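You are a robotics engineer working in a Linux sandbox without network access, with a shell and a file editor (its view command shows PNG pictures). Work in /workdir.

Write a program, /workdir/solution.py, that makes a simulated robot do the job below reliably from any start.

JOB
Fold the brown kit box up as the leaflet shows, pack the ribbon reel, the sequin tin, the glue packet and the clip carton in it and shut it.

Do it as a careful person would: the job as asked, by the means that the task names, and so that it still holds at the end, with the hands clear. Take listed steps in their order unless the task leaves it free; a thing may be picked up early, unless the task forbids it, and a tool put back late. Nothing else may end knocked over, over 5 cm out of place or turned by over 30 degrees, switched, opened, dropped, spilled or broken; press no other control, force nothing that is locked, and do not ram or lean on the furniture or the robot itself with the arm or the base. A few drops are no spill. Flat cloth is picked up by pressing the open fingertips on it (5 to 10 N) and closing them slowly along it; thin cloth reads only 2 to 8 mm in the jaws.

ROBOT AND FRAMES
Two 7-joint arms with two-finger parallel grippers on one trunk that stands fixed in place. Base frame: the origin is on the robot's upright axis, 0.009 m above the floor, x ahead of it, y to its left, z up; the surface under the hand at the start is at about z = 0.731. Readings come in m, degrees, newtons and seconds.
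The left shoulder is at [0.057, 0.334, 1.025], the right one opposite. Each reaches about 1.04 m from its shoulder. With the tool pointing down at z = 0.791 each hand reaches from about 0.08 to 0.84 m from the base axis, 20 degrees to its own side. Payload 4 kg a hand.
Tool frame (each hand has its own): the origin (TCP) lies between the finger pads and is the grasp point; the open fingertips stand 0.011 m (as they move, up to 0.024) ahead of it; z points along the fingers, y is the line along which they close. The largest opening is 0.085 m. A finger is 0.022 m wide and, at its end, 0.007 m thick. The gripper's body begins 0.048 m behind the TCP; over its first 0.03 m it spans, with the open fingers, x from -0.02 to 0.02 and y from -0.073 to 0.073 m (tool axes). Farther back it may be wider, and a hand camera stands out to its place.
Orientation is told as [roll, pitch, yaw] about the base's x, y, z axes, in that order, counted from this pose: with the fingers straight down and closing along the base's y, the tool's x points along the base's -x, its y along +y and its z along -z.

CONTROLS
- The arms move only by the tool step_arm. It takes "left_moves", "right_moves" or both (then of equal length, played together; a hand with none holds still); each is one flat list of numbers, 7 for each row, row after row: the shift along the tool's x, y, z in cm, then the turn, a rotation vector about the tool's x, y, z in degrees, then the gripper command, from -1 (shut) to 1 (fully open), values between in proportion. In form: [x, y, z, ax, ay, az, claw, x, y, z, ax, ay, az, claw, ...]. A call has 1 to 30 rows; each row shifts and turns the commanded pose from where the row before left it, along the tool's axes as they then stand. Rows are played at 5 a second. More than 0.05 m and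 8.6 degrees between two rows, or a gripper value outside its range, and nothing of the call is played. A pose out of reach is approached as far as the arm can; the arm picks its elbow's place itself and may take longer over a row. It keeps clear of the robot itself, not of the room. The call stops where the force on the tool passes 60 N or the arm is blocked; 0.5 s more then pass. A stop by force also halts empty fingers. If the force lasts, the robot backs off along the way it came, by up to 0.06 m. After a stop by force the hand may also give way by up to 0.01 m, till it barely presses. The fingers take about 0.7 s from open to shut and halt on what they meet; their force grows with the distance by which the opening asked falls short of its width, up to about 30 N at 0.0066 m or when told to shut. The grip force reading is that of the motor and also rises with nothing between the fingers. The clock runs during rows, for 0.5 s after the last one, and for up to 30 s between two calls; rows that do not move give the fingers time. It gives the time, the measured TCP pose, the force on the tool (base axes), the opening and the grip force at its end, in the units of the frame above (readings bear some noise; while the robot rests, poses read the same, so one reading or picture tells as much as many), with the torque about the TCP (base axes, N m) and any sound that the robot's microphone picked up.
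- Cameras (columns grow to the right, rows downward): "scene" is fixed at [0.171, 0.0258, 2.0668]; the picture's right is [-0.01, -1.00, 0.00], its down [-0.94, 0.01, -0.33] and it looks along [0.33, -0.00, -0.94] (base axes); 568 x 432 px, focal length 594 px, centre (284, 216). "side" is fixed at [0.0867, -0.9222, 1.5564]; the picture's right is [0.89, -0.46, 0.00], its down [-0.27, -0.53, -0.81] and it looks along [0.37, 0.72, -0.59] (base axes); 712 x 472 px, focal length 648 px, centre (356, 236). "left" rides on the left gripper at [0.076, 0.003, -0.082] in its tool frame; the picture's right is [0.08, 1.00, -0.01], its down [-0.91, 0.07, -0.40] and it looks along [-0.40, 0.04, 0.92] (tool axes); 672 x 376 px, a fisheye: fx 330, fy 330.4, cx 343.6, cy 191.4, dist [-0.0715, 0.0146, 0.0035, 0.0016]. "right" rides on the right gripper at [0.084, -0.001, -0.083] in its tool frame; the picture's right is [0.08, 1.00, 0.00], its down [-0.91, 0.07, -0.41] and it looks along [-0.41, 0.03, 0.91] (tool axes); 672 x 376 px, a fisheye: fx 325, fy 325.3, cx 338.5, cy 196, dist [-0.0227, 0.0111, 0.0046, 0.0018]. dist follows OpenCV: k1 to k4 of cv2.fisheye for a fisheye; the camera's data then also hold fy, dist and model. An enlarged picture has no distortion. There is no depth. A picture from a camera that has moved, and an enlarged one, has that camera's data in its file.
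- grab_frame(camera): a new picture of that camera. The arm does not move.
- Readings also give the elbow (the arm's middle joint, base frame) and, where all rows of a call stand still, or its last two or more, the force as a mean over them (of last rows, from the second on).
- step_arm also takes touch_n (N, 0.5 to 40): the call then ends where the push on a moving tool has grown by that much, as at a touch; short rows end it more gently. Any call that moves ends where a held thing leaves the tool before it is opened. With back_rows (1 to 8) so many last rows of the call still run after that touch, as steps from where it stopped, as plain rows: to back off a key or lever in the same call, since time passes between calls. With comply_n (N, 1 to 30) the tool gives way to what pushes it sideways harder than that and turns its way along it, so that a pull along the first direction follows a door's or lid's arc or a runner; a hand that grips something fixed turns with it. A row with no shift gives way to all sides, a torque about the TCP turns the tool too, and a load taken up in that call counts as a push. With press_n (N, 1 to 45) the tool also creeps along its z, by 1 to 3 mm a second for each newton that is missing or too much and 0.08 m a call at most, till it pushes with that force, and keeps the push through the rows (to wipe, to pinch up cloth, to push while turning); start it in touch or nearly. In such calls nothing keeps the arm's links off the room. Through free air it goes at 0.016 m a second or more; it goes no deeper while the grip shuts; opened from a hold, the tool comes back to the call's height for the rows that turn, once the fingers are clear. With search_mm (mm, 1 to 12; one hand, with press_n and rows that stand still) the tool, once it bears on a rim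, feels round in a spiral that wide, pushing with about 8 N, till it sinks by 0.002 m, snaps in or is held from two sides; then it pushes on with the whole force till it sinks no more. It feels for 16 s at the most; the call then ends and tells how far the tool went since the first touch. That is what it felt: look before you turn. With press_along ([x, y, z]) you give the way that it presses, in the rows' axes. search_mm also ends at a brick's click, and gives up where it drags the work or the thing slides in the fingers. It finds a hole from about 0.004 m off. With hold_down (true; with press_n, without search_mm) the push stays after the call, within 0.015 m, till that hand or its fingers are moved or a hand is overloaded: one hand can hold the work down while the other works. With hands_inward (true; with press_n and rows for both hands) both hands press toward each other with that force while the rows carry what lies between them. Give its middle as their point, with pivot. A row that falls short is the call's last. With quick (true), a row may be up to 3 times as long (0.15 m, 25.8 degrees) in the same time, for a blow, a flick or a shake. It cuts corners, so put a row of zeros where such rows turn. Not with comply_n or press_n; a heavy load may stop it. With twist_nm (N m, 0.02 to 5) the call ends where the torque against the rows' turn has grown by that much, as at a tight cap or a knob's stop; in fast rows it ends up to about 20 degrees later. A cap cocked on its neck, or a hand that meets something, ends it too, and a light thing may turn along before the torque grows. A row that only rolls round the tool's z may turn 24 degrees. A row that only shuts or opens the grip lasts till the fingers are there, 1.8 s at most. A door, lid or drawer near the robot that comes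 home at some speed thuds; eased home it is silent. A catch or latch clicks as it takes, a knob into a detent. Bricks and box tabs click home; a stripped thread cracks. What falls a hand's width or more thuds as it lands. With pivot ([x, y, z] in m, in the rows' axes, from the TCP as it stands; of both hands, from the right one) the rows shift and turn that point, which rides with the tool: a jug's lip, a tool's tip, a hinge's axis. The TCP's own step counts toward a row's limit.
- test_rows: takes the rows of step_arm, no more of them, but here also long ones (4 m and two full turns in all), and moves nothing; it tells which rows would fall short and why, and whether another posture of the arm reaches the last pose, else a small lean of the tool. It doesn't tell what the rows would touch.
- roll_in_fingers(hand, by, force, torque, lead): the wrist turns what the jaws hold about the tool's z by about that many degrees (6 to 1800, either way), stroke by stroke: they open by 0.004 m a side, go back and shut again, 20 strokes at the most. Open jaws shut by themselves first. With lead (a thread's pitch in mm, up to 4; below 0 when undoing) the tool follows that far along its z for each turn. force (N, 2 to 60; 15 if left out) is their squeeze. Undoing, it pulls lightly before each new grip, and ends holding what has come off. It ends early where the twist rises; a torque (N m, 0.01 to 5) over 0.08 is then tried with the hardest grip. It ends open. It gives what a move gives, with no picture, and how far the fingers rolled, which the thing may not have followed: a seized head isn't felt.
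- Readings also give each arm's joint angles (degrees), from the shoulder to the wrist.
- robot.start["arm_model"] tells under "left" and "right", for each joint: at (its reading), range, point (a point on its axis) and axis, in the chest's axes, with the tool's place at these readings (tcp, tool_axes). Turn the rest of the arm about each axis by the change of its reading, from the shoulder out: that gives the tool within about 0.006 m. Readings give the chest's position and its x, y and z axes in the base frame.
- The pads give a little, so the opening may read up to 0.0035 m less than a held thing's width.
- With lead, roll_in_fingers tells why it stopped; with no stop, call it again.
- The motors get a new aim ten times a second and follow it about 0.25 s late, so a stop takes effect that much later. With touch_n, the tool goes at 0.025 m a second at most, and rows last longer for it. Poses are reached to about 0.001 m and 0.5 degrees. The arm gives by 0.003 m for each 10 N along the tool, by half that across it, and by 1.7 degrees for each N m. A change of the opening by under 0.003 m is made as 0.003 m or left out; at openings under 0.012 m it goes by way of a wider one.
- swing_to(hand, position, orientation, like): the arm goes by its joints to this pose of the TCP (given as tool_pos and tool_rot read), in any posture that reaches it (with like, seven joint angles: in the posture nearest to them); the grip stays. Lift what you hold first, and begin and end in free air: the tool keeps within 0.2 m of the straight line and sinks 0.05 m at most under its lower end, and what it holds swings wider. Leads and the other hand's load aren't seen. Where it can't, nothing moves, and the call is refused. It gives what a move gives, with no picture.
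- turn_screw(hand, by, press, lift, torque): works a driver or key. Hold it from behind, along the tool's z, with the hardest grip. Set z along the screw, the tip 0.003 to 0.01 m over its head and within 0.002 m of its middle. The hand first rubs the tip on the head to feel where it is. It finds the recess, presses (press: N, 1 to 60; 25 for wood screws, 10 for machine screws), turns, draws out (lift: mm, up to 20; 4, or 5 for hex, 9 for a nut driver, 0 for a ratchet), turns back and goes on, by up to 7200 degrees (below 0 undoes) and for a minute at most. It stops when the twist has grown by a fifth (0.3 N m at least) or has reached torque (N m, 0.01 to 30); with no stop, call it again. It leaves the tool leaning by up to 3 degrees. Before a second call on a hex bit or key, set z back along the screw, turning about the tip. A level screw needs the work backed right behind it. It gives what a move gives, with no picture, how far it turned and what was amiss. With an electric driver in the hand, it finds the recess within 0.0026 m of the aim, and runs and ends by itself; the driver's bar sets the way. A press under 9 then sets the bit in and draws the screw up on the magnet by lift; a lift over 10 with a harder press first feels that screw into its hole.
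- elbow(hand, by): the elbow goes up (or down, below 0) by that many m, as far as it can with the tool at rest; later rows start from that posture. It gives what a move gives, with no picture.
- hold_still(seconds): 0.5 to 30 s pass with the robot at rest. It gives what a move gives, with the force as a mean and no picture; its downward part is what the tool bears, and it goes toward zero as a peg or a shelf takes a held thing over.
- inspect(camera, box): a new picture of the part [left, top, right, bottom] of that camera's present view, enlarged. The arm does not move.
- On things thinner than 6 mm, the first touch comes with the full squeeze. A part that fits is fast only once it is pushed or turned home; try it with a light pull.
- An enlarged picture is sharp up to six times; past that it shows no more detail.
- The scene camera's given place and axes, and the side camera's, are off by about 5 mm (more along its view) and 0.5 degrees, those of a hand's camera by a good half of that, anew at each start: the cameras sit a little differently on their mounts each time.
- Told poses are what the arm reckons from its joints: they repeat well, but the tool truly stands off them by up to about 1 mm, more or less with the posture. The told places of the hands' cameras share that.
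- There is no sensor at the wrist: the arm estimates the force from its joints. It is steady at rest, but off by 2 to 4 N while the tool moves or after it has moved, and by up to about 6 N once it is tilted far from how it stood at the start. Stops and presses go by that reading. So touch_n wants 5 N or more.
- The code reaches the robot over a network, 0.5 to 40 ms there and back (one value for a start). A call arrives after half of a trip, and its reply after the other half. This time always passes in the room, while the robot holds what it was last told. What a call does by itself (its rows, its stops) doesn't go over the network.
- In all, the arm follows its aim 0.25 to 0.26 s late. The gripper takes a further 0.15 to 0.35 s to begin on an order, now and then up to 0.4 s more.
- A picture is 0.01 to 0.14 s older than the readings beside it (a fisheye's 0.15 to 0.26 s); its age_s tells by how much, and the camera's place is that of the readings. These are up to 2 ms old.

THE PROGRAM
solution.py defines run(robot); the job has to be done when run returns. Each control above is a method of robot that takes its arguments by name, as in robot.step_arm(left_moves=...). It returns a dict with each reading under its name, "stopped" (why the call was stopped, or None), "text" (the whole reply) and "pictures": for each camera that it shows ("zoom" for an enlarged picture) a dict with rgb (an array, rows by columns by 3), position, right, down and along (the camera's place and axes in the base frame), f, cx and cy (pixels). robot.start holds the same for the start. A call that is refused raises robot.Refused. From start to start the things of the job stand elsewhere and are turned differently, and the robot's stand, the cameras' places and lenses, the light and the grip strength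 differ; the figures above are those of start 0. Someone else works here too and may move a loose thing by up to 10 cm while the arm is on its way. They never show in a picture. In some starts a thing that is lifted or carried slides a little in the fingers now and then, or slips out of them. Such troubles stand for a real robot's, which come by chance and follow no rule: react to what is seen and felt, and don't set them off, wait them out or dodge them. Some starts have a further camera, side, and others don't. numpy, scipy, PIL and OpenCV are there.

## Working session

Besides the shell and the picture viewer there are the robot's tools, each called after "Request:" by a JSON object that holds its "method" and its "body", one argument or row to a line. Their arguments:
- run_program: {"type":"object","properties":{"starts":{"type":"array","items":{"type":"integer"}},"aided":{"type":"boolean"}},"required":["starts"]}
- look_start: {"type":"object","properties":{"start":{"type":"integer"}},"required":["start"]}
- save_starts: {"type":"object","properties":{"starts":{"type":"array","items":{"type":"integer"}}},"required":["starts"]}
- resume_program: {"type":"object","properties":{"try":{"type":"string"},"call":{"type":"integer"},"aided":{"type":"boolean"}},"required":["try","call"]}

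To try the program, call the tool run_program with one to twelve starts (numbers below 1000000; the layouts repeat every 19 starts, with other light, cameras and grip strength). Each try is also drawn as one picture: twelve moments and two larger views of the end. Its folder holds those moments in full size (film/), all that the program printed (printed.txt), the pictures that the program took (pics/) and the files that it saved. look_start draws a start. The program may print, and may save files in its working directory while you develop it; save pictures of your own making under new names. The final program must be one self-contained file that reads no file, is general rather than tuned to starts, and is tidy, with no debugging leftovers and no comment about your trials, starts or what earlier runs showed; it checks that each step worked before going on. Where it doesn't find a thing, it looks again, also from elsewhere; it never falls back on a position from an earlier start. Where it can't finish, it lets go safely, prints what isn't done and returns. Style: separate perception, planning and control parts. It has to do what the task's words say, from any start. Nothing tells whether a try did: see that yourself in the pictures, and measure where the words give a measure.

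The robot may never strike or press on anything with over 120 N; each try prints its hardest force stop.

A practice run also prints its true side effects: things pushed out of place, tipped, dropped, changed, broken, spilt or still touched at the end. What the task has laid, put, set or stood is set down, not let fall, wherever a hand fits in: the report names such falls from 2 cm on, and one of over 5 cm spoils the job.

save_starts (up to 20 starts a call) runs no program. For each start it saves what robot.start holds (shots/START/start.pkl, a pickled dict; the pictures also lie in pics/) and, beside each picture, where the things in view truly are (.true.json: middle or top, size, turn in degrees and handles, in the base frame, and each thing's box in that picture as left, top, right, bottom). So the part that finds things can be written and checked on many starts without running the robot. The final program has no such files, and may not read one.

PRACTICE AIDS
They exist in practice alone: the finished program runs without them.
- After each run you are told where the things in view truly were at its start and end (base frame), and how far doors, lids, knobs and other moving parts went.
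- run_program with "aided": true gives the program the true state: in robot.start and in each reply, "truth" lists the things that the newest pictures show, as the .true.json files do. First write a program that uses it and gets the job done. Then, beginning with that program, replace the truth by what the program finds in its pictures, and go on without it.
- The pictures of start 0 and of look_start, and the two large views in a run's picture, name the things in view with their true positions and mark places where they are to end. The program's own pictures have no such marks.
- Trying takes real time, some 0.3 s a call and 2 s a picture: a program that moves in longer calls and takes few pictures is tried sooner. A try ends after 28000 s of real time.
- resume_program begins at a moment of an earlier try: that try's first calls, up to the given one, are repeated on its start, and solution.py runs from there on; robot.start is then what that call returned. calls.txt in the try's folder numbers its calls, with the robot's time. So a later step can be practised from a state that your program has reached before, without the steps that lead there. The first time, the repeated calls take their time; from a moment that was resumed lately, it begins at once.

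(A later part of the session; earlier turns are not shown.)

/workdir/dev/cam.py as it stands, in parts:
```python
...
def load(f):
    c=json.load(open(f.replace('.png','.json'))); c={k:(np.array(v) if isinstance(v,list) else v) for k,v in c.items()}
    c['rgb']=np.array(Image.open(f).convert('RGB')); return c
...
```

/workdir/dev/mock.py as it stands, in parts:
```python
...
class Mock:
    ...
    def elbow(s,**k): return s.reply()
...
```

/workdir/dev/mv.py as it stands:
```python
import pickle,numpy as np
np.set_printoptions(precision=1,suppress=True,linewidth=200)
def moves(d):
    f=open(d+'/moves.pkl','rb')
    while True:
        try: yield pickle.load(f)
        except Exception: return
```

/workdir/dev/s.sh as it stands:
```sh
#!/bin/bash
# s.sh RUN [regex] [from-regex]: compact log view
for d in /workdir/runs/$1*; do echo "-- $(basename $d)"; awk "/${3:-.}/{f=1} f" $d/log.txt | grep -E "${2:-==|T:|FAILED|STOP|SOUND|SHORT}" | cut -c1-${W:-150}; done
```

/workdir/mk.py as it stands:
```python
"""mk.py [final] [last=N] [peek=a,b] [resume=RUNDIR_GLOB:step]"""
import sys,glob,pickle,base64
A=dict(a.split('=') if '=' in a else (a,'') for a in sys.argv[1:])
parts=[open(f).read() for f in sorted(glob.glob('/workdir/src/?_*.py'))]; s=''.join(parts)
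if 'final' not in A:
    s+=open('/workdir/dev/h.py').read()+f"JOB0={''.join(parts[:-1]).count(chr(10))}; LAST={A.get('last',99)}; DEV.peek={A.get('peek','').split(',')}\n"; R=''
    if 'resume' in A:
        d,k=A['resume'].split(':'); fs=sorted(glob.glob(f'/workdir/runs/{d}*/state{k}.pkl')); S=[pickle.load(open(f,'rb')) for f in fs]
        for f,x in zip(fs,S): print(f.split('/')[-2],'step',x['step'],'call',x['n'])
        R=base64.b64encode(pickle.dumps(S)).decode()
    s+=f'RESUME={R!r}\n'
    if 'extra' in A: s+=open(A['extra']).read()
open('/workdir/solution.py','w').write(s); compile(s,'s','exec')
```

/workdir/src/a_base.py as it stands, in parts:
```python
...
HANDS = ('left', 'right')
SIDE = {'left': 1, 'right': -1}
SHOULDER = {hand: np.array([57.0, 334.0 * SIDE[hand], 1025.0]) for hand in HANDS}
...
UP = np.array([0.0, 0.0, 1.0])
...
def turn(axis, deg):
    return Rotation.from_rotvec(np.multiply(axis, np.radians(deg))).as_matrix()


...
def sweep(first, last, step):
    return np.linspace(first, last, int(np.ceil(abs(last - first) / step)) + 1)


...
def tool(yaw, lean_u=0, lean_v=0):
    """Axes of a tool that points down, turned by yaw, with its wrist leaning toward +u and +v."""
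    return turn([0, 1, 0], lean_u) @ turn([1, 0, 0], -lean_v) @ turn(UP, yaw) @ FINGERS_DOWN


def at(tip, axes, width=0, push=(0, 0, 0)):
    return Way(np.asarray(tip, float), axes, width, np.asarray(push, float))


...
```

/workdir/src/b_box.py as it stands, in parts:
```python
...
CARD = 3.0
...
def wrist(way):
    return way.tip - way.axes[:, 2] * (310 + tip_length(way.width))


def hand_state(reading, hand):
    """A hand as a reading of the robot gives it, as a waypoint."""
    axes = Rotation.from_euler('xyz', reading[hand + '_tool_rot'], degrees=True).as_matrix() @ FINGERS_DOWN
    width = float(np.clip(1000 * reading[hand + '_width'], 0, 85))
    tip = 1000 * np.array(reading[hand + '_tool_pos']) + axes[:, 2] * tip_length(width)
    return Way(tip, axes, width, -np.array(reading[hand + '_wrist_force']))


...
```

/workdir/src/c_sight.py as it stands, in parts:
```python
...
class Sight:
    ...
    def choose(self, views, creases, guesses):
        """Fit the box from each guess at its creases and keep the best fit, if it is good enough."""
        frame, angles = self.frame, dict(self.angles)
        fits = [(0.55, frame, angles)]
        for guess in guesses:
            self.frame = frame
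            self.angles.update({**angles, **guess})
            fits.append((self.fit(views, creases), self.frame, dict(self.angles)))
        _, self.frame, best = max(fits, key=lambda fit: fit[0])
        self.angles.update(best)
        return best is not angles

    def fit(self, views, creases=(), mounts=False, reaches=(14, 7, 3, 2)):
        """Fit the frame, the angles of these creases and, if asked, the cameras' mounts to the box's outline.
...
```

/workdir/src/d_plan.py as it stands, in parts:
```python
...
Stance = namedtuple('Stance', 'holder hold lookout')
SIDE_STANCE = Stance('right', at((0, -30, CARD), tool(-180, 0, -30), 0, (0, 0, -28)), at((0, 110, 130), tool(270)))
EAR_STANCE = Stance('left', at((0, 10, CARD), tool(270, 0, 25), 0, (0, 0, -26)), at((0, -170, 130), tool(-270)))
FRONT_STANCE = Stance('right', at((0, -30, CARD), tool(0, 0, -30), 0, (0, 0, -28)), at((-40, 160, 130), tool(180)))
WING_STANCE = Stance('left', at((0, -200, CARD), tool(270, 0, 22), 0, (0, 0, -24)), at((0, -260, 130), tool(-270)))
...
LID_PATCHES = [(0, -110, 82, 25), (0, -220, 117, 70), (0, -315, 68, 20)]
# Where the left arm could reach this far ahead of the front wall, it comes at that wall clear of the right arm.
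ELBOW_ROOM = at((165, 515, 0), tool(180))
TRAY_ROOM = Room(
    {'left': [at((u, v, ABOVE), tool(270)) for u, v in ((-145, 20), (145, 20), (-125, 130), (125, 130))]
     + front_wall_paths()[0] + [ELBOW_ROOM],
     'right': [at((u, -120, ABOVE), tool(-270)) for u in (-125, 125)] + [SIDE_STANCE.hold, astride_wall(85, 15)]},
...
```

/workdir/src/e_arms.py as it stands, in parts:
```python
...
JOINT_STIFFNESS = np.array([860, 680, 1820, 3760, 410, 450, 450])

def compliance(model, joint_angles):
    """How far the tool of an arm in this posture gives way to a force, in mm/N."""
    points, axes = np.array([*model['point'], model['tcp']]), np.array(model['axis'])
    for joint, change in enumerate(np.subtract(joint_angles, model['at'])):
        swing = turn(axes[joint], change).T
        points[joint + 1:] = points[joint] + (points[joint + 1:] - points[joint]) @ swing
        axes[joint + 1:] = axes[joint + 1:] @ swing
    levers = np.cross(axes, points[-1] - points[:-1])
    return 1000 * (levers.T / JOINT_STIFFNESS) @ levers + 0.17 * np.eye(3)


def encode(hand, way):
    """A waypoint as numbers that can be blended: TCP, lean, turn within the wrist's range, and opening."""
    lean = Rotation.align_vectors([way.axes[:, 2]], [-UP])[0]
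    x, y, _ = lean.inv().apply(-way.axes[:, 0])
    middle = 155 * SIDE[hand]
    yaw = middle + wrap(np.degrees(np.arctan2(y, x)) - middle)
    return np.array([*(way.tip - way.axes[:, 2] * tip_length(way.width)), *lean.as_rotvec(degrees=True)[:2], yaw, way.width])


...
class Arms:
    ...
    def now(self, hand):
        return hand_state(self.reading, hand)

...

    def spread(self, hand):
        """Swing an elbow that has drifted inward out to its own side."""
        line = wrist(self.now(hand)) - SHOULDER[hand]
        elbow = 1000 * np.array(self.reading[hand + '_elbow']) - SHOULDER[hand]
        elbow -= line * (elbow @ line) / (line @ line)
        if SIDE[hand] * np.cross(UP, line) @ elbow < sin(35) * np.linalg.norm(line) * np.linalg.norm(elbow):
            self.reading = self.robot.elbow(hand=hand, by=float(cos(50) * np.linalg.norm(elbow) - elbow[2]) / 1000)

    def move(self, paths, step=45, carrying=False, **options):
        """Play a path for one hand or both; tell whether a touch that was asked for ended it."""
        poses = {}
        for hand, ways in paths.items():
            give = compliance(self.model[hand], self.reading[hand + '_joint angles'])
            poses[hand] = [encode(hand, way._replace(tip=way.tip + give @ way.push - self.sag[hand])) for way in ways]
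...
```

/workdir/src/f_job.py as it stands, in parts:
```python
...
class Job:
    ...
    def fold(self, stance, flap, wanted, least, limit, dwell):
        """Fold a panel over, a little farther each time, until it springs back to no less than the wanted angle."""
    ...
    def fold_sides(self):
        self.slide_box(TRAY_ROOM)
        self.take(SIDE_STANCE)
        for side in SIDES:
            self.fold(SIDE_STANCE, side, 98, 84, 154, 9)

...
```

```bash
cd /workdir && W=170 dev/s.sh 048_start2 . '== 1' | head -150
```

```text
-- 048_start2
== 1 fold the sides call 21 t=32
#22 slide_box:127 |l 1,30,120 |r 0,-180,120
  #25 fit 0.83 462.9,128.3,-40.6 err -0.9,-0.4,0.2
#26 hold:35 |l -0.3,29.8,11.8 |r -0.3,-179.9,11.9
#27 hold:36 |l -0.5,29.8,4.8 f=3,2,-11 |r -0.2,-179.7,4.7 f=3,0,-12
#28 slide_box:134 |l -10.0,33.8,4.7 f=-5,-2,-12 |r 107.6,-142.4,4.6 f=7,4,-10
#29 let_go:41 |l -1,29,79 |r -0,-179,79
#30 slide_box:127 |l -0,30,120 |r -1,-209,120
  #33 fit 0.76 468.9,129.5,-25.2 err -1.0,-1.1,0.2
#34 slide_box:127 |l -1,30,120 |r -1,-210,119
  #37 fit 0.87 469.0,129.9,-25.2 err -0.8,-0.6,0.1
#38 hold:35 |l -0.1,28.9,11.7 |r -0.4,-209.9,11.0
#39 hold:36 |l -0.3,29.0,5.0 f=3,-0,-13 |r -0.8,-209.1,4.6 f=1,-1,-15
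#40 slide_box:134 |l -4.9,29.4,4.9 f=-5,-1,-10 |r 70.0,-197.9,4.5 f=8,0,-14
#41 let_go:41 |l 0,29,80 |r -1,-209,80
#42 slide_box:127 |l 0,29,120 |r -0,-209,119
  #45 fit 0.90 473.5,129.3,-13.9 err -0.6,-0.6,0.1
#46 slide_box:127 |l -0,30,120 |r -1,-209,119
  #49 fit 0.91 473.6,129.3,-13.9 err -0.6,-0.6,0.1
#50 hold:35 |l -0.1,29.4,11.9 |r -0.4,-209.5,10.9
#51 hold:36 |l -0.2,29.0,4.9 f=0,-0,-13 |r -0.2,-209.5,4.6 f=1,-0,-14
#52 slide_box:134 |l -4.8,29.9,4.9 f=-3,-1,-9 |r 25.4,-208.0,4.5 f=10,-1,-12
#53 let_go:41 |l -0,30,80 |r 0,-209,80
#54 slide_box:127 |l 0,30,120 |r 0,-209,119
  #57 fit 0.96 474.4,129.9,-9.4 err -0.3,-0.6,0.0
#58 take:48 |l -0,110,130
#59 take:49 |r -0,-28,80
  #61 fit 1.00 475.0,130.9,-9.2 err 0.2,0.6,0.3
#62 hold:35 |r -0.1,-29.7,11.1
#63 hold:36 |r -0.2,-29.6,3.7 f=2,0,-31
#64 lift:140 |l -141,20,80
#65 lift:141 |l -140.6,19.8,3.9
#66 lift:144 |l -133.3,19.8,0.4 f=16,2,-8 |r -0.2,-29.7,3.7 f=-9,2,-32
#67 lift:144 |l -97.7,20.7,45.8 f=9,-1,-17 |r 0.0,-29.2,3.7 f=-3,1,-30
#68 lift:144 |l -149.2,19.9,53.9
#69 fold:157 |l -62.8,19.3,20.4 f=14,-1,-7
#70 fold:158 |l -60.2,19.5,19.6 f=10,-1,-4
#71 fold:159 |l -126.4,19.4,22.7
#72 fold:160 |l 0,110,130
#74 look:70 left T: S-=85 FE-=-8 BE-=-8
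  #74 fit 0.88 477.5,131.2,-9.8 err 0.3,0.5,0.2 S-=86(+1)
  #74 fit 0.84 477.5,131.2,-9.8 err 0.4,0.4,0.2 S-=-39(-124)
#75 lift:140 |l 141,18,80
#76 lift:141 |l 140.5,18.8,4.5
#77 lift:144 |l 133.7,19.3,0.5 f=-19,-2,-10 |r -0.3,-29.9,3.8 f=11,-2,-27
#78 lift:144 |l 98.2,19.7,45.5 f=-9,-1,-15 |r -1.4,-30.4,3.7 f=5,-0,-29
#79 lift:144 |l 148.4,19.5,52.9
#80 fold:157 |l 60.7,20.3,22.4 f=-13,-1,-5
#81 fold:158 |l 58.8,20.4,21.2 f=-11,-1,-5
#82 fold:159 |l 126.3,19.1,22.5
#83 fold:160 |l 0,111,131
#85 look:70 left T: S+=84 FE+=-5 BE+=-5
  #85 fit 0.78 474.3,131.1,-8.7 err 0.8,0.4,0.4 S+=85(+1) S-=86
  #85 fit 0.77 474.0,131.1,-8.8 err 0.5,0.4,0.3 S+=-42(-127) S-=86(+1)
== 2 fold the ears call 86 t=132
#87 fold_ear:173 |l 124,122,79
#88 fold_ear:174 |l 124.5,122.1,7.7
#89 fold_ear:176 |l 54.5,49.4,8.3
#90 fold_ear:177 |l 54.2,114.8,7.7
#91 fold_ear:178 |l 0,110,130
#93 look:70 left T: S+=79 FE+=82
  #93 fit 0.88 474.9,131.4,-8.5 err 1.4,0.6,0.6 S+=81(+2) S-=86
  #93 fit 0.71 474.4,131.4,-8.6 err 0.9,0.7,0.5 S+=81(+2) S-=86(+1)
#94 fold_ear:173 |l -125,123,81
#95 fold_ear:174 |l -124.8,123.1,7.2
#96 fold_ear:176 |l -55.5,48.7,8.8
#97 fold_ear:177 |l -53.9,114.3,8.5
#98 fold_ear:178 |l 1,109,131
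#100 look:70 left T: S-=82 FE-=79
  #100 fit 0.99 474.7,131.4,-8.5 err 1.2,0.5,0.6 S+=81(+2) S-=83
  #100 fit 0.85 475.0,131.3,-8.4 err 1.5,0.4,0.7 S+=81(+2) S-=83
#101 let_go:41 |r -1,-31,79
#102 take:48 |r -0,-170,129
#103 take:49 |l 1,9,81
  #105 fit 0.81 471.8,129.9,-8.7 err -1.8,-0.9,0.3 S+=76(-3) S-=76(-6)
#106 hold:35 |l 0.2,9.3,12.4
#107 hold:36 |l 0.2,8.4,7.4 f=3,2,-34
#108 fold_ear:173 |r 124,-123,79
#109 fold_ear:174 |r 123.3,-122.7,7.4
#110 fold_ear:176 |r 55.2,-48.8,7.9
#111 fold_ear:177 |r 53.6,-115.3,8.0
#112 fold_ear:178 |r -1,-169,130
#114 look:70 right T: S+=81 BE+=78
  #114 fit 0.86 471.6,130.3,-8.6 err -1.9,-0.9,0.5 S+=81 S-=76(-6)
  #114 fit 0.81 471.6,130.3,-8.6 err -1.9,-0.8,0.5 S+=127(+46) S-=76(-6)
#115 fold_ear:173 |r -124,-122,80
#116 fold_ear:174 |r -123.6,-121.8,7.7
#117 fold_ear:176 |r -55.4,-49.3,8.5
#118 fold_ear:177 |r -54.6,-114.7,8.5
#119 fold_ear:178 |r -0,-170,130
#121 look:70 right T: S-=79 BE-=80
  #121 fit 1.00 472.5,130.0,-8.7 err -1.1,-1.1,0.4 S+=82(+1) S-=80
  #121 fit 0.89 472.2,130.0,-8.7 err -1.4,-1.2,0.5 S+=81 S-=133(+54)
== 3 fold the front wall call 122 t=188
#123 let_go:41 |l -1,9,81
#124 fold_front:199 |l -39,160,130 T:
#128 take:49 |r 1,-52,88
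#129 take:49 |r -1,-30,80
  #131 fit 0.87 474.2,132.4,-8.7 err 0.6,1.3,0.4 S+=82(+1) S-=80(+1)
#132 hold:35 |r -0.7,-30.3,12.5
#133 hold:36 |r -0.8,-29.8,3.8 f=0,-1,-27
#134 lift:140 |l 2,198,80
#135 lift:141 |l 0.6,197.6,3.9
#136 lift:144 |l 0.8,191.6,0.4 f=0,-14,-7 |r -0.9,-29.8,3.8 f=-1,5,-28
#137 lift:144 |l 0.7,166.9,41.7 f=-1,-10,-9
#138 lift:144 |l -0.2,206.5,55.7 |r -0.9,-29.9,3.8 f=-0,-1,-26
#139 fold_front:204 |l 45.3,205.9,5.0 T: C=22
#141 fold_front:206 |l 44,71,80 T: A=89 B=7 C=36 FE+=90 FE-=90
#143 fold_front:207 |l 44.1,52.2,56.4 f=2,-1,-9 T: A=91 B=12 C=82 FE+=95 FE-=94
#145 let_go:41 |l 44.1,52.4,54.5 f=2,-1,-6 |r -1,-31,80
#146 fold_front:209 |l 44.2,56.0,46.5 f=6,4,-18 T: A=89 C=102 S-=81 FE+=90 FE-=90
#148 fold_front:210 |l 44.3,56.8,44.1 f=6,3,-15 |r -21,-45,91 w=49.9 g=0 SHORT right: row 3 (row 3: the arm would meet the other arm; short by 0.014 m and 8.0 degrees) T:
#150 fold_front:210 SHORT right: row 1 (row 1: the arm would meet the other arm; short by 0.01 m and 6.0 degrees) T: C=108
#152 fold_front:210 SHORT right: row 1 (row 1: the arm would meet the other arm; short by 0.01 m and 6.0 degrees) T: C=110
#154 fold_front:210 SHORT right: row 1 (row 1: the arm would meet the other arm; short by 0.01 m and 6.0 degrees) T: C=112 S+=83 S-=83
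#156 fold_front:210 SHORT right: row 1 (row 1: the arm would meet the other arm; short by 0.01 m and 6.0 degrees) T: C=113
#158 fold_front:210 SHORT right: row 1 (row 1: the arm would meet the other arm; short by 0.01 m and 6.0 degrees) T: C=114
#160 fold_front:210 SHORT right: row 1 (row 1: the arm would meet the other arm; short by 0.01 m and 6.0 degrees) T:
#162 fold_front:210 SHORT right: row 1 (row 1: the arm would meet the other arm; short by 0.01 m and 6.0 degrees) T: C=116
#164 fold_front:210 SHORT right: row 1 (row 1: the arm would meet the other arm; short by 0.01 m and 6.0 degrees) T: S+=84 S-=84
#166 fold_front:210 SHORT right: row 1 (row 1: the arm would meet the other arm; short by 0.01 m and 6.0 degrees) T: C=117
#168 fold_front:210 SHORT right: row 1 (row 1: the arm would meet the other arm; short by 0.01 m and 6.0 degrees) T:
#170 fold_front:210 SHORT right: row 1 (row 1: the arm would meet the other arm; short by 0.01 m and 6.0 degrees) T: C=118
FAILED Trouble('a path could not be followed') 
#172 withdraw:357 |l 45,58,151
#173 withdraw:357 |r -21,-45,151 w=49.9 g=0
== end t=240
```

```bash
cd /workdir && cat >> dev/mv.py <<'E'
exec(''.join(open('/workdir/src/'+f).read() for f in('a_base.py','b_box.py')))
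def swivel(r,h):
    line=wrist(hand_state(r,h))-SHOULDER[h]; line/=np.linalg.norm(line); e=1000*np.array(r[h+'_elbow'])-SHOULDER[h]
    out=SIDE[h]*np.cross(UP,line); out/=np.linalg.norm(out); up=UP-line*line[2]; up/=np.linalg.norm(up)
    return np.degrees(np.arctan2(e@out,e@up))
E
python3 - <<'E'
import sys; sys.path.insert(0,'dev')
from mv import *
M=list(moves('runs/048_start2')); last=None
for n,aim,r in M:
    s=np.array([swivel(r,h) for h in HANDS])
    if last is None or np.abs(s-last).max()>6:
        print(n,s,[round(r[h+'_tool_rot'][2]) for h in HANDS],np.round(r['left_joint angles']),np.round(r['right_joint angles'])); last=s
S=pickle.load(open('shots/0/start.pkl','rb')); print(S['arm_model']['left'])
E
cat runs/047_start2/log.txt | tail -20; cat runs/047_start2/printed.txt | tail -20 | cut -c1-250
```

```text
2 [-8.7 -3.7] [-180, -180] [-4. 13. 32. 96. -7. 73. 37.] [-17.  12.  15.  95.  -3.  73.  33.]
4 [ 1.7 14.4] [20, -20] [ 13.  15.  -4. 104.   1.  61. 143.] [ 19.  27. -26.  89.  13.  67. 112.]
8 [-6.5  0.9] [135, -135] [ 30.  20.  19. 110.  -8.  51.  37.] [36. 28.  0. 95. -1. 56. 10.]
12 [-20.6 -17. ] [-90, 90] [ 56.  22.  53. 108. -21.  59. -84.] [  60.   28.   35.   94.  -18.   63. -109.]
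28 [-18.9  -8. ] [-96, 84] [ 34.  42.  30. 109. -49.  42. -56.] [ 39.  41.  14. 106. -34.  32. -96.]
59 [-22.9  16.3] [-100, 170] [ 41.  32.  44. 101. -26.  58. -68.] [ 20.  41. -23. 100. -18.  20. -29.]
65 [-15.9  21.9] [-100, 171] [ 52.  34.  31. 131. -42.  25. -67.] [ 17.  51. -27. 103. -17.   8. -23.]
72 [-23.7  22. ] [-100, 170] [ 42.  32.  45. 101. -26.  59. -67.] [ 17.  51. -27. 103. -17.   7. -23.]
75 [-30.1  22. ] [-100, 170] [ 38.  53.  39.  69. -32.  69. -79.] [ 17.  51. -27. 103. -17.   7. -23.]
83 [-23.3  22. ] [-100, 171] [ 41.  32.  44. 100. -26.  58. -67.] [ 17.  51. -27. 103. -17.   8. -23.]
87 [-29.5  22. ] [-99, 171] [ 30.  50.  40.  77. -33.  66. -67.] [ 17.  51. -27. 103. -17.   8. -23.]
89 [-10.8  22. ] [-99, 171] [ 34.  39.  19. 118. -60.   9. -45.] [ 17.  51. -27. 103. -17.   8. -23.]
90 [-26.1  22. ] [-99, 171] [ 34.  47.  38. 100. -41.  44. -58.] [ 17.  51. -27. 103. -17.   8. -23.]
94 [-17.7  22. ] [-99, 171] [ 46.  23.  46. 128. -28.  39. -61.] [ 17.  51. -27. 103. -17.   8. -23.]
96 [-27.8  22. ] [-99, 171] [ 41.  52.  38.  95. -32.  67. -72.] [ 17.  51. -27. 103. -17.   8. -23.]
102 [-24.7 -13.4] [-99, 81] [ 43.  32.  47. 101. -27.  59. -67.] [  53.   33.   25.   92.  -16.   58. -122.]
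103 [-17.  -13.4] [-99, 81] [ 27.  37.  30. 106. -52.  58. -47.] [  53.   33.   25.   92.  -16.   58. -122.]
110 [-16.7 -26.1] [-100, 81] [ 23.  45.  25. 110. -62.  51. -35.] [  69.   54.   34.   86.  -18.   36. -136.]
111 [-16.7 -15.5] [-100, 81] [ 23.  45.  25. 110. -62.  51. -35.] [  50.   50.   22.   84.  -20.   48. -122.]
117 [-16.7  -9.2] [-100, 81] [ 23.  45.  25. 110. -62.  51. -35.] [  47.   58.   13.   68.  -27.   71. -125.]
125 [ -9.7 -12.9] [171, 81] [ 23.  23.  24. 109. -13.  51.  17.] [  53.   33.   24.   92.  -15.   58. -122.]
127 [-44.2 -12.9] [171, 81] [ 53.  40.  76. 110. -44.  66.  49.] [  53.   33.   24.   92.  -15.   58. -122.]
128 [-44.1  31.6] [171, -51] [ 53.  40.  76. 110. -44.  66.  49.] [  8.  45. -45.  98.  28.  29.  67.]
129 [-44.1  41.2] [171, -9] [ 53.  40.  76. 110. -43.  66.  49.] [  3.  52. -54. 100.  45.  26.  98.]
133 [-44.2  34.4] [171, -9] [ 53.  40.  76. 110. -43.  66.  49.] [  9.  56. -42. 103.  52.  12.  93.]
145 [-48.2  41.2] [171, -9] [ 49.  56.  62.  88. -49.  74.  30.] [  3.  52. -54.  99.  46.  26.  98.]
{'at': [-40.03, 33.7, -75.09, 93.45, 33.18, 78.8, 140.51], 'range': [[-175.0, 175.0], [-126.0, 126.0], [-175.0, 175.0], [2.0, 145.0], [-175.0, 175.0], [-117.0, 117.0], [-175.0, 175.0]], 'point': [[0.06, 0.33, -0.1284], [0.0565, 0.3341, 0.0], [0.1418, 0.4141, 0.175], [0.2283, 0.4846, 0.3535], [0.3835, 0.3502, 0.3168], [0.4638, 0.2841, 0.2964], [0.464, 0.284, 0.1289]], 'axis': [[0.0, 0.0, -1.0], [-0.6432, 0.7657, 0.0], [0.4248, 0.3568, 0.832], [0.4502, 0.7141, -0.5362], [0.7584, -0.6227, -0.1925], [0.6347, 0.7727, 0.001], [0.002, -0.0003, -1.0]], 'slides': [False, False, False, False, False, False, False], 'tcp': [0.4643, 0.2839, -0.0131], 'tool_axes': [[-1.0, -0.0016, -0.002], [-0.0016, 1.0, -0.0003], [0.002, -0.0003, -1.0]]}
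left_tool_pos [0.529, 0.186, 0.812]
left_tool_rot [0.1, -6.9, 172.6]
left_joint angles [27.8, 44.7, 19.7, 88.2, -17.3, 57.1, 5.2]
left_elbow [0.326, 0.196, 1.322]
right_tool_pos [0.425, 0.133, 0.862]
right_tool_rot [-0.1, -7.9, -7.0]
right_joint angles [69.1, 46.2, 26.0, 75.7, -13.8, 57.7, 129.0]
right_elbow [0.175, -0.047, 1.314]
right hand would fall short: row 1, 2, 3 (row 1: the arm would meet the other arm; short by 0.03 m and 0.0 degrees; no clear posture reaches the last pose from here; it does with the tool turned by [15.0, -2.0, 2.0] degrees about the base axes)
['right hand out of reach, approached as far as the arm can: row 1 (row 1: the arm would meet the other arm; short by 0.03 m and 0.0 degrees)'] [0.4249, 0.1339, 0.862]
[0.4299, 0.4599, 1.1781] [0.5284, 0.1876, 0.8094] 243.0 ['time: 243.0']
every row is in reachcat: runs/047_start2/log.txt: No such file or directory
```

```bash
cd /workdir
python3 - <<'E'
import re
p='src/e_arms.py'; s=open(p).read()
a=s.index('def compliance'); b=s.index('def encode')
s=s[:a]+'''def jacobian(model, joint_angles):
    """How the TCP shifts (m) and the tool turns for a radian of each joint."""
    points, axes = np.array([*model['point'], model['tcp']]), np.array(model['axis'])
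    for joint, change in enumerate(np.subtract(joint_angles, model['at'])):
        swing = turn(axes[joint], change).T
        points[joint + 1:] = points[joint] + (points[joint + 1:] - points[joint]) @ swing
        axes[joint + 1:] = axes[joint + 1:] @ swing
    return np.hstack([np.cross(axes, points[-1] - points[:-1]), axes]).T


def compliance(model, joint_angles):
    """How far the tool of an arm in this posture gives way to a force, in mm/N."""
    levers = jacobian(model, joint_angles)[:3]
    return 1000 * (levers / JOINT_STIFFNESS) @ levers.T + 0.17 * np.eye(3)


'''+s[b:]
a=s.index('    def spread'); b=s.index('    def move')
s=s[:a]+'''    def spread(self, hand):
        """Swing an elbow that has drifted inward out to its own side, by the third joint, while the hand hangs free."""
        joints = np.array(self.reading[hand + '_joint angles'])
        if joints[2] < -15:
            return
        for third in sweep(joints[2], -45, 2):
            idle = np.linalg.svd(jacobian(self.model[hand], joints))[2][-1]
            joints += idle * (third - joints[2]) / idle[2]
        self.reading = self.robot.swing_to(hand=hand, position=self.reading[hand + '_tool_pos'],
                                           orientation=self.reading[hand + '_tool_rot'], like=joints.tolist())
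        self.aim[hand][:6] = encode(hand, self.now(hand))[:6]

'''+s[b:]
open(p,'w').write(s)
p='src/d_plan.py'; s=open(p).read()
s=s.replace("at((0, -30, CARD), tool(-180, 0, -30), 0, (0, 0, -28)), at((0, 110","at((0, -32, CARD + 3), tool(-270, 0, -20), 0, (0, 0, -28)), at((0, 110")
s=s.replace("at((0, 10, CARD), tool(270, 0, 25), 0, (0, 0, -26))","at((0, 10, CARD + 3), tool(270, 0, 20), 0, (0, 0, -26))")
s=s.replace("at((-40, 160, 130), tool(180)))","at((-40, 220, 130), tool(180)))")
s=s.replace("# Where the left arm could reach this far ahead of the front wall, it comes at that wall clear of the right arm.\nELBOW_ROOM = at((165, 515, 0), tool(180))\n","").replace(" + [ELBOW_ROOM]","")
open(p,'w').write(s)
p='src/c_sight.py'; s=open(p).read()
s=s.replace('''            fits.append((self.fit(views, creases), self.frame, dict(self.angles)))
''','''            share = self.fit(views, creases)
            if all(abs(self.angles[name] - {**angles, **guess}[name]) < 25 for name in creases):
                fits.append((share, self.frame, dict(self.angles)))
''')
open(p,'w').write(s)
p='src/f_job.py'; s=open(p).read()
s=s.replace("self.fold(SIDE_STANCE, side, 98, 84, 154, 9)","self.fold(SIDE_STANCE, side, 98, 80, 147, 10)")
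open(p,'w').write(s)
E
python3 mk.py last=5 peek=fold_front && python3 - <<'E'
from PIL import Image
import numpy as np
ims=[Image.open(f'/workdir/shots/{k}/pics/'+sorted(f for f in __import__('os').listdir(f'/workdir/shots/{k}/pics') if f.endswith('scene.png'))[0]).resize((426,324)) for k in (1,3,4,6,7,9,11,15,17)]
W=Image.new('RGB',(426*3,324*3))
for k,i in enumerate(ims): W.paste(i,(k%3*426,k//3*324))
W.save('/workdir/pics/a.png')
E
```

```text
(no output)
```

View /workdir/pics/a.png

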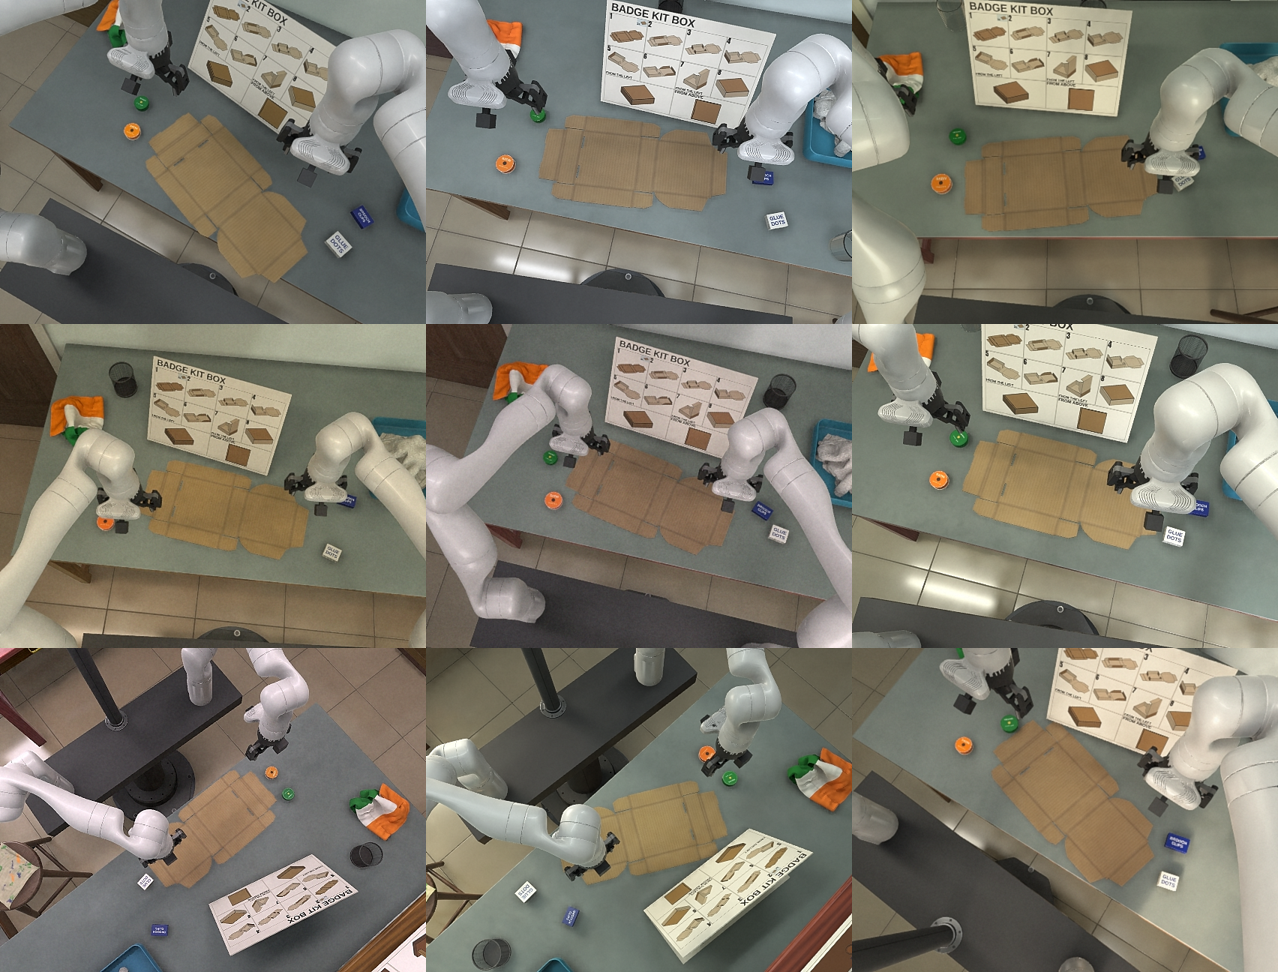

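Request:
{"method": "run_program", "body": {
  "starts": [2,5,13,7],
  "aided": true
}}

```text
start 2: the program ran to its end; ended at 234 s after 151 calls; force stops 0; side effects: none; picture: runs/049_start2/film.png
truly, at the start (base frame, m): brown kit box middle [0.464, 0.129, 0.75], turned 139.0 degrees; ribbon reel middle [0.392, 0.374, 0.757], turned -100.0 degrees; brown kit box inside top [0.463, 0.127, 0.751], turned 139.0 degrees; sequin tin middle [0.503, 0.413, 0.758], turned -72.0 degrees; glue packet middle [0.439, -0.256, 0.758], turned -85.0 degrees; clip carton middle [0.59, -0.278, 0.757], turned -80.0 degrees; brown kit box left back ear middle [0.472, -0.024, 0.75], turned to 0.0 degrees (shut 90.0, open 0.0); brown kit box left lid wing middle [0.393, -0.1, 0.75], turned to 0.0 degrees (shut 90.0, open 0.0); brown kit box left side middle [0.544, 0.06, 0.75], turned to -0.0 degrees (shut 90.0, open 0.0); brown kit box right front ear middle [0.457, 0.283, 0.75], turned to -0.0 degrees (shut 90.0, open 0.0); brown kit box inner wall middle [0.572, 0.254, 0.75], turned to 0.0 degrees (shut 90.0, open 0.0); brown kit box back wall middle [0.392, 0.045, 0.75], turned to -0.0 degrees (shut 90.0, open 0.0); brown kit box lid middle [0.323, -0.035, 0.75], turned to -0.0 degrees (shut 90.0, open 0.0); brown kit box wall top middle [0.554, 0.233, 0.75], turned to -0.0 degrees (shut 90.0, open 0.0); brown kit box front wall middle [0.536, 0.213, 0.75], turned to -0.0 degrees (shut 90.0, open 0.0); brown kit box lid flap middle [0.257, -0.112, 0.75], turned to -0.0 degrees (shut 90.0, open 0.0)
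truly, at the end (base frame, m): brown kit box middle [0.468, 0.131, 0.75], turned 153.0 degrees; ribbon reel middle [0.392, 0.374, 0.757], turned -100.0 degrees; brown kit box inside top [0.467, 0.129, 0.751], turned 153.0 degrees; sequin tin middle [0.503, 0.413, 0.758], turned -72.0 degrees; glue packet middle [0.439, -0.256, 0.758], turned -85.0 degrees; clip carton middle [0.59, -0.278, 0.757], turned -80.0 degrees; brown kit box inner wall middle [0.517, 0.228, 0.814], turned to 62.6 degrees (shut 90.0, open 0.0); brown kit box left front ear middle [0.557, 0.184, 0.777], turned to 81.7 degrees (shut 90.0, open 0.0); brown kit box wall top middle [0.521, 0.237, 0.79], turned to 4.2 degrees (shut 90.0, open 0.0); brown kit box right side middle [0.393, 0.168, 0.774], turned to 83.7 degrees (shut 90.0, open 0.0); brown kit box right front ear middle [0.457, 0.233, 0.777], turned to 82.3 degrees (shut 90.0, open 0.0); brown kit box left side middle [0.543, 0.093, 0.774], turned to 82.9 degrees (shut 90.0, open 0.0); brown kit box front wall middle [0.513, 0.222, 0.768], turned to 51.3 degrees (shut 90.0, open 0.0); brown kit box right back ear middle [0.376, 0.077, 0.776], turned to 76.7 degrees (shut 90.0, open 0.0); brown kit box left back ear middle [0.48, 0.024, 0.777], turned to 76.4 degrees (shut 90.0, open 0.0); brown kit box back wall middle [0.418, 0.032, 0.75], turned to -0.0 degrees (shut 90.0, open 0.0)
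truly, parts that move: brown kit box left back ear turns from 90 (shut) to 0 (open) degrees: 0 at the start, -9.7 to 149.9 on the way, 76.4 at the end; brown kit box left lid wing turns from 90 (shut) to 0 (open) degrees: 0 at the start, 0 to 0.1 on the way, 0.1 at the end; brown kit box left side turns from 90 (shut) to 0 (open) degrees: -0 at the start, -0 to 139.2 on the way, 82.9 at the end; brown kit box right front ear turns from 90 (shut) to 0 (open) degrees: -0 at the start, -13.5 to 155.6 on the way, 82.3 at the end; brown kit box inner wall turns from 90 (shut) to 0 (open) degrees: 0 at the start, 0 to 112.6 on the way, 62.6 at the end; brown kit box back wall turns from 90 (shut) to 0 (open) degrees: -0 at the start, -0 to 0.1 on the way, -0 at the end; brown kit box lid turns from 90 (shut) to 0 (open) degrees: -0 at the start, -0.1 to -0 on the way, -0 at the end; brown kit box wall top turns from 90 (shut) to 0 (open) degrees: -0 at the start, -0.1 to 16.5 on the way, 4.2 at the end
Stopped: a pose was out of reach. Not done: fold the front wall, fold the wings and the flap, fold the back wall.

start 5: the program ran to its end; ended at 268 s after 149 calls; force stops 0; side effects: none; picture: runs/049_start5/film.png
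truly, at the start (base frame, m): brown kit box middle [0.566, 0.078, 0.733], turned 157.0 degrees; ribbon reel middle [0.589, 0.318, 0.74], turned -81.0 degrees; brown kit box inside top [0.565, 0.077, 0.734], turned 157.0 degrees; sequin tin middle [0.649, 0.34, 0.742], turned -97.0 degrees; glue packet middle [0.446, -0.397, 0.74], turned -134.0 degrees; clip carton middle [0.59, -0.331, 0.74], turned -83.0 degrees; brown kit box right front ear middle [0.513, 0.223, 0.733], turned to -0.0 degrees (shut 90.0, open 0.0); brown kit box right side middle [0.469, 0.12, 0.733], turned to 0.0 degrees (shut 90.0, open 0.0); brown kit box left lid wing middle [0.568, -0.161, 0.733], turned to 0.0 degrees (shut 90.0, open 0.0); brown kit box front wall middle [0.609, 0.18, 0.733], turned to -0.0 degrees (shut 90.0, open 0.0); brown kit box lid middle [0.481, -0.121, 0.733], turned to 0.0 degrees (shut 90.0, open 0.0); brown kit box wall top middle [0.62, 0.205, 0.733], turned to -0.0 degrees (shut 90.0, open 0.0); brown kit box inner wall middle [0.631, 0.23, 0.733], turned to 0.0 degrees (shut 90.0, open 0.0); brown kit box lid flap middle [0.442, -0.214, 0.733], turned to 0.0 degrees (shut 90.0, open 0.0); brown kit box back wall middle [0.523, -0.024, 0.733], turned to -0.0 degrees (shut 90.0, open 0.0); brown kit box left back ear middle [0.62, -0.065, 0.733], turned to 0.0 degrees (shut 90.0, open 0.0)
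truly, at the end (base frame, m): brown kit box middle [0.54, 0.065, 0.733], turned 158.0 degrees; ribbon reel middle [0.589, 0.318, 0.74], turned -81.0 degrees; brown kit box inside top [0.539, 0.063, 0.734], turned 158.0 degrees; sequin tin middle [0.649, 0.34, 0.742], turned -97.0 degrees; glue packet middle [0.446, -0.397, 0.74], turned -134.0 degrees; clip carton middle [0.59, -0.331, 0.74], turned -83.0 degrees; brown kit box inner wall middle [0.583, 0.169, 0.798], turned to 57.8 degrees (shut 90.0, open 0.0); brown kit box left front ear middle [0.625, 0.124, 0.76], turned to 82.7 degrees (shut 90.0, open 0.0); brown kit box wall top middle [0.585, 0.175, 0.773], turned to 1.2 degrees (shut 90.0, open 0.0); brown kit box right front ear middle [0.522, 0.167, 0.76], turned to 81.7 degrees (shut 90.0, open 0.0); brown kit box right side middle [0.462, 0.097, 0.757], turned to 83.0 degrees (shut 90.0, open 0.0); brown kit box front wall middle [0.579, 0.159, 0.752], turned to 51.1 degrees (shut 90.0, open 0.0); brown kit box left side middle [0.618, 0.033, 0.757], turned to 82.6 degrees (shut 90.0, open 0.0); brown kit box right back ear middle [0.452, 0.004, 0.76], turned to 77.0 degrees (shut 90.0, open 0.0); brown kit box left back ear middle [0.56, -0.04, 0.76], turned to 76.7 degrees (shut 90.0, open 0.0); brown kit box back wall middle [0.498, -0.038, 0.733], turned to -0.0 degrees (shut 90.0, open 0.0)
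truly, parts that move: brown kit box right front ear turns from 90 (shut) to 0 (open) degrees: -0 at the start, -12.8 to 154 on the way, 81.7 at the end; brown kit box right side turns from 90 (shut) to 0 (open) degrees: 0 at the start, 0 to 140.7 on the way, 83 at the end; brown kit box left lid wing turns from 90 (shut) to 0 (open) degrees: 0 at the start, 0 to 0.1 on the way, 0 at the end; brown kit box front wall turns from 90 (shut) to 0 (open) degrees: -0 at the start, -0.1 to 92 on the way, 51.1 at the end; brown kit box lid turns from 90 (shut) to 0 (open) degrees: 0 at the start, -0.1 to 0 on the way, -0 at the end; brown kit box wall top turns from 90 (shut) to 0 (open) degrees: -0 at the start, -0 to 14.7 on the way, 1.2 at the end; brown kit box inner wall turns from 90 (shut) to 0 (open) degrees: 0 at the start, 0 to 109.2 on the way, 57.8 at the end; brown kit box lid flap turns from 90 (shut) to 0 (open) degrees: 0 at the start, 0 to 0 on the way, 0 at the end
Stopped: a pose was out of reach. Not done: fold the front wall, fold the wings and the flap, fold the back wall.

start 13: the program ran to its end; ended at 247 s after 167 calls; force stops 0; side effects: kit box front is still touched; kit box inner is still touched; picture: runs/049_start13/film.png
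truly, at the start (base frame, m): brown kit box middle [0.373, -0.049, 0.748], turned 175.0 degrees; ribbon reel middle [0.38, 0.196, 0.756], turned -91.0 degrees; brown kit box inside top [0.373, -0.05, 0.749], turned 175.0 degrees; sequin tin middle [0.483, 0.193, 0.756], turned -134.0 degrees; glue packet middle [0.317, -0.467, 0.756], turned -84.0 degrees; clip carton middle [0.434, -0.461, 0.755], turned -71.0 degrees; brown kit box front wall middle [0.382, 0.062, 0.748], turned to -0.0 degrees (shut 90.0, open 0.0); brown kit box wall top middle [0.384, 0.089, 0.748], turned to -0.0 degrees (shut 90.0, open 0.0); brown kit box inner wall middle [0.386, 0.116, 0.748], turned to 0.0 degrees (shut 90.0, open 0.0); brown kit box right front ear middle [0.277, 0.072, 0.748], turned to -0.0 degrees (shut 90.0, open 0.0); brown kit box left front ear middle [0.487, 0.055, 0.748], turned to -0.0 degrees (shut 90.0, open 0.0); brown kit box right side middle [0.267, -0.04, 0.748], turned to 0.0 degrees (shut 90.0, open 0.0); brown kit box left side middle [0.478, -0.057, 0.748], turned to 0.0 degrees (shut 90.0, open 0.0); brown kit box left lid wing middle [0.45, -0.275, 0.748], turned to 0.0 degrees (shut 90.0, open 0.0); brown kit box lid flap middle [0.347, -0.365, 0.748], turned to 0.0 degrees (shut 90.0, open 0.0); brown kit box back wall middle [0.364, -0.159, 0.748], turned to -0.0 degrees (shut 90.0, open 0.0)
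truly, at the end (base frame, m): brown kit box middle [0.333, -0.249, 0.843], turned 159.0 degrees; ribbon reel middle [0.38, 0.196, 0.756], turned -91.0 degrees; brown kit box inside top [0.333, -0.251, 0.844], turned 159.0 degrees; sequin tin middle [0.483, 0.193, 0.756], turned -134.0 degrees; glue packet middle [0.333, -0.546, 0.756], turned -88.0 degrees; clip carton middle [0.434, -0.461, 0.755], turned -71.0 degrees; brown kit box right front ear middle [0.31, -0.162, 0.891], turned to 89.5 degrees (shut 90.0, open 0.0); brown kit box wall top middle [0.357, -0.187, 0.916], turned to 43.8 degrees (shut 90.0, open 0.0); brown kit box inner wall middle [0.354, -0.193, 0.895], turned to 109.4 degrees (shut 90.0, open 0.0); brown kit box front wall middle [0.361, -0.178, 0.892], turned to 88.5 degrees (shut 90.0, open 0.0); brown kit box right side middle [0.254, -0.225, 0.865], turned to 87.6 degrees (shut 90.0, open 0.0); brown kit box left front ear middle [0.409, -0.201, 0.892], turned to 89.5 degrees (shut 90.0, open 0.0); brown kit box left side middle [0.407, -0.285, 0.867], turned to 87.6 degrees (shut 90.0, open 0.0); brown kit box right back ear middle [0.247, -0.315, 0.84], turned to 77.1 degrees (shut 90.0, open 0.0); brown kit box left back ear middle [0.352, -0.356, 0.841], turned to 76.3 degrees (shut 90.0, open 0.0); brown kit box back wall middle [0.295, -0.348, 0.811], turned to 1.3 degrees (shut 90.0, open 0.0)
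truly, parts that move: brown kit box front wall turns from 90 (shut) to 0 (open) degrees: -0 at the start, -0.1 to 91.7 on the way, 88.5 at the end; brown kit box wall top turns from 90 (shut) to 0 (open) degrees: -0 at the start, -0.1 to 58.2 on the way, 43.8 at the end; brown kit box inner wall turns from 90 (shut) to 0 (open) degrees: 0 at the start, 0 to 123.9 on the way, 109.4 at the end; brown kit box right front ear turns from 90 (shut) to 0 (open) degrees: -0 at the start, -6.7 to 154.2 on the way, 89.5 at the end; brown kit box left front ear turns from 90 (shut) to 0 (open) degrees: -0 at the start, -7.5 to 154.5 on the way, 89.5 at the end; brown kit box right side turns from 90 (shut) to 0 (open) degrees: 0 at the start, 0 to 137.7 on the way, 87.6 at the end; brown kit box left side turns from 90 (shut) to 0 (open) degrees: 0 at the start, 0 to 138.1 on the way, 87.6 at the end; brown kit box left lid wing turns from 90 (shut) to 0 (open) degrees: 0 at the start, 0 to 0.1 on the way, 0.1 at the end
Stopped: the tabs did not click home. Not done: fold the front wall, fold the wings and the flap, fold the back wall.

start 7: the program ran to its end; ended at 278 s after 163 calls; force stops 0; side effects: none; picture: runs/049_start7/film.png
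truly, at the start (base frame, m): brown kit box middle [0.478, 0.134, 0.743], turned 170.0 degrees; ribbon reel middle [0.378, 0.349, 0.751], turned -88.0 degrees; brown kit box inside top [0.478, 0.132, 0.744], turned 170.0 degrees; sequin tin middle [0.514, 0.401, 0.751], turned -102.0 degrees; glue packet middle [0.433, -0.349, 0.752], turned -99.0 degrees; clip carton middle [0.496, -0.291, 0.75], turned -112.0 degrees; brown kit box front wall middle [0.497, 0.243, 0.743], turned to -0.0 degrees (shut 90.0, open 0.0); brown kit box wall top middle [0.502, 0.27, 0.743], turned to -0.0 degrees (shut 90.0, open 0.0); brown kit box inner wall middle [0.507, 0.296, 0.743], turned to 0.0 degrees (shut 90.0, open 0.0); brown kit box right front ear middle [0.394, 0.263, 0.743], turned to -0.0 degrees (shut 90.0, open 0.0); brown kit box left front ear middle [0.602, 0.226, 0.743], turned to -0.0 degrees (shut 90.0, open 0.0); brown kit box right side middle [0.374, 0.152, 0.743], turned to 0.0 degrees (shut 90.0, open 0.0); brown kit box left side middle [0.582, 0.115, 0.743], turned to 0.0 degrees (shut 90.0, open 0.0); brown kit box lid middle [0.44, -0.079, 0.743], turned to 0.0 degrees (shut 90.0, open 0.0); brown kit box lid flap middle [0.422, -0.179, 0.743], turned to 0.0 degrees (shut 90.0, open 0.0); brown kit box left lid wing middle [0.534, -0.099, 0.743], turned to 0.0 degrees (shut 90.0, open 0.0)
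truly, at the end (base frame, m): brown kit box middle [0.429, -0.078, 0.745], turned 170.0 degrees; ribbon reel middle [0.378, 0.349, 0.751], turned -88.0 degrees; brown kit box inside top [0.429, -0.08, 0.746], turned 170.0 degrees; sequin tin middle [0.514, 0.401, 0.751], turned -102.0 degrees; clip carton middle [0.517, -0.387, 0.75], turned -49.0 degrees; brown kit box inner wall middle [0.445, 0.017, 0.797], turned to 72.6 degrees (shut 90.0, open 0.0); brown kit box wall top middle [0.449, 0.038, 0.783], turned to 31.8 degrees (shut 90.0, open 0.0); brown kit box right front ear middle [0.389, 0.018, 0.77], turned to 82.3 degrees (shut 90.0, open 0.0); brown kit box front wall middle [0.446, 0.023, 0.761], turned to 51.8 degrees (shut 90.0, open 0.0); brown kit box left front ear middle [0.499, -0.001, 0.77], turned to 82.6 degrees (shut 90.0, open 0.0); brown kit box right side middle [0.346, -0.063, 0.769], turned to 83.4 degrees (shut 90.0, open 0.0); brown kit box left side middle [0.512, -0.092, 0.769], turned to 82.9 degrees (shut 90.0, open 0.0); brown kit box right back ear middle [0.356, -0.156, 0.774], turned to 76.0 degrees (shut 90.0, open 0.0); brown kit box left back ear middle [0.471, -0.175, 0.774], turned to 77.2 degrees (shut 90.0, open 0.0); brown kit box back wall middle [0.41, -0.187, 0.748], turned to 1.8 degrees (shut 90.0, open 0.0); box leaflet middle [0.756, 0.045, 0.874], turned -96.0 degrees
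truly, parts that move: brown kit box front wall turns from 90 (shut) to 0 (open) degrees: -0 at the start, -0.1 to 91.4 on the way, 51.8 at the end; brown kit box wall top turns from 90 (shut) to 0 (open) degrees: -0 at the start, -0 to 57.6 on the way, 31.8 at the end; brown kit box inner wall turns from 90 (shut) to 0 (open) degrees: 0 at the start, 0 to 122.7 on the way, 72.6 at the end; brown kit box right front ear turns from 90 (shut) to 0 (open) degrees: -0 at the start, -11.2 to 156.1 on the way, 82.3 at the end; brown kit box left front ear turns from 90 (shut) to 0 (open) degrees: -0 at the start, -9.5 to 155.9 on the way, 82.6 at the end; brown kit box right side turns from 90 (shut) to 0 (open) degrees: 0 at the start, 0 to 139.9 on the way, 83.4 at the end; brown kit box left side turns from 90 (shut) to 0 (open) degrees: 0 at the start, 0 to 139.1 on the way, 82.9 at the end; brown kit box lid turns from 90 (shut) to 0 (open) degrees: 0 at the start, -0.1 to 0 on the way, -0 at the end
Stopped: the tabs did not click home. Not done: fold the front wall, fold the wings and the flap, fold the back wall.
```

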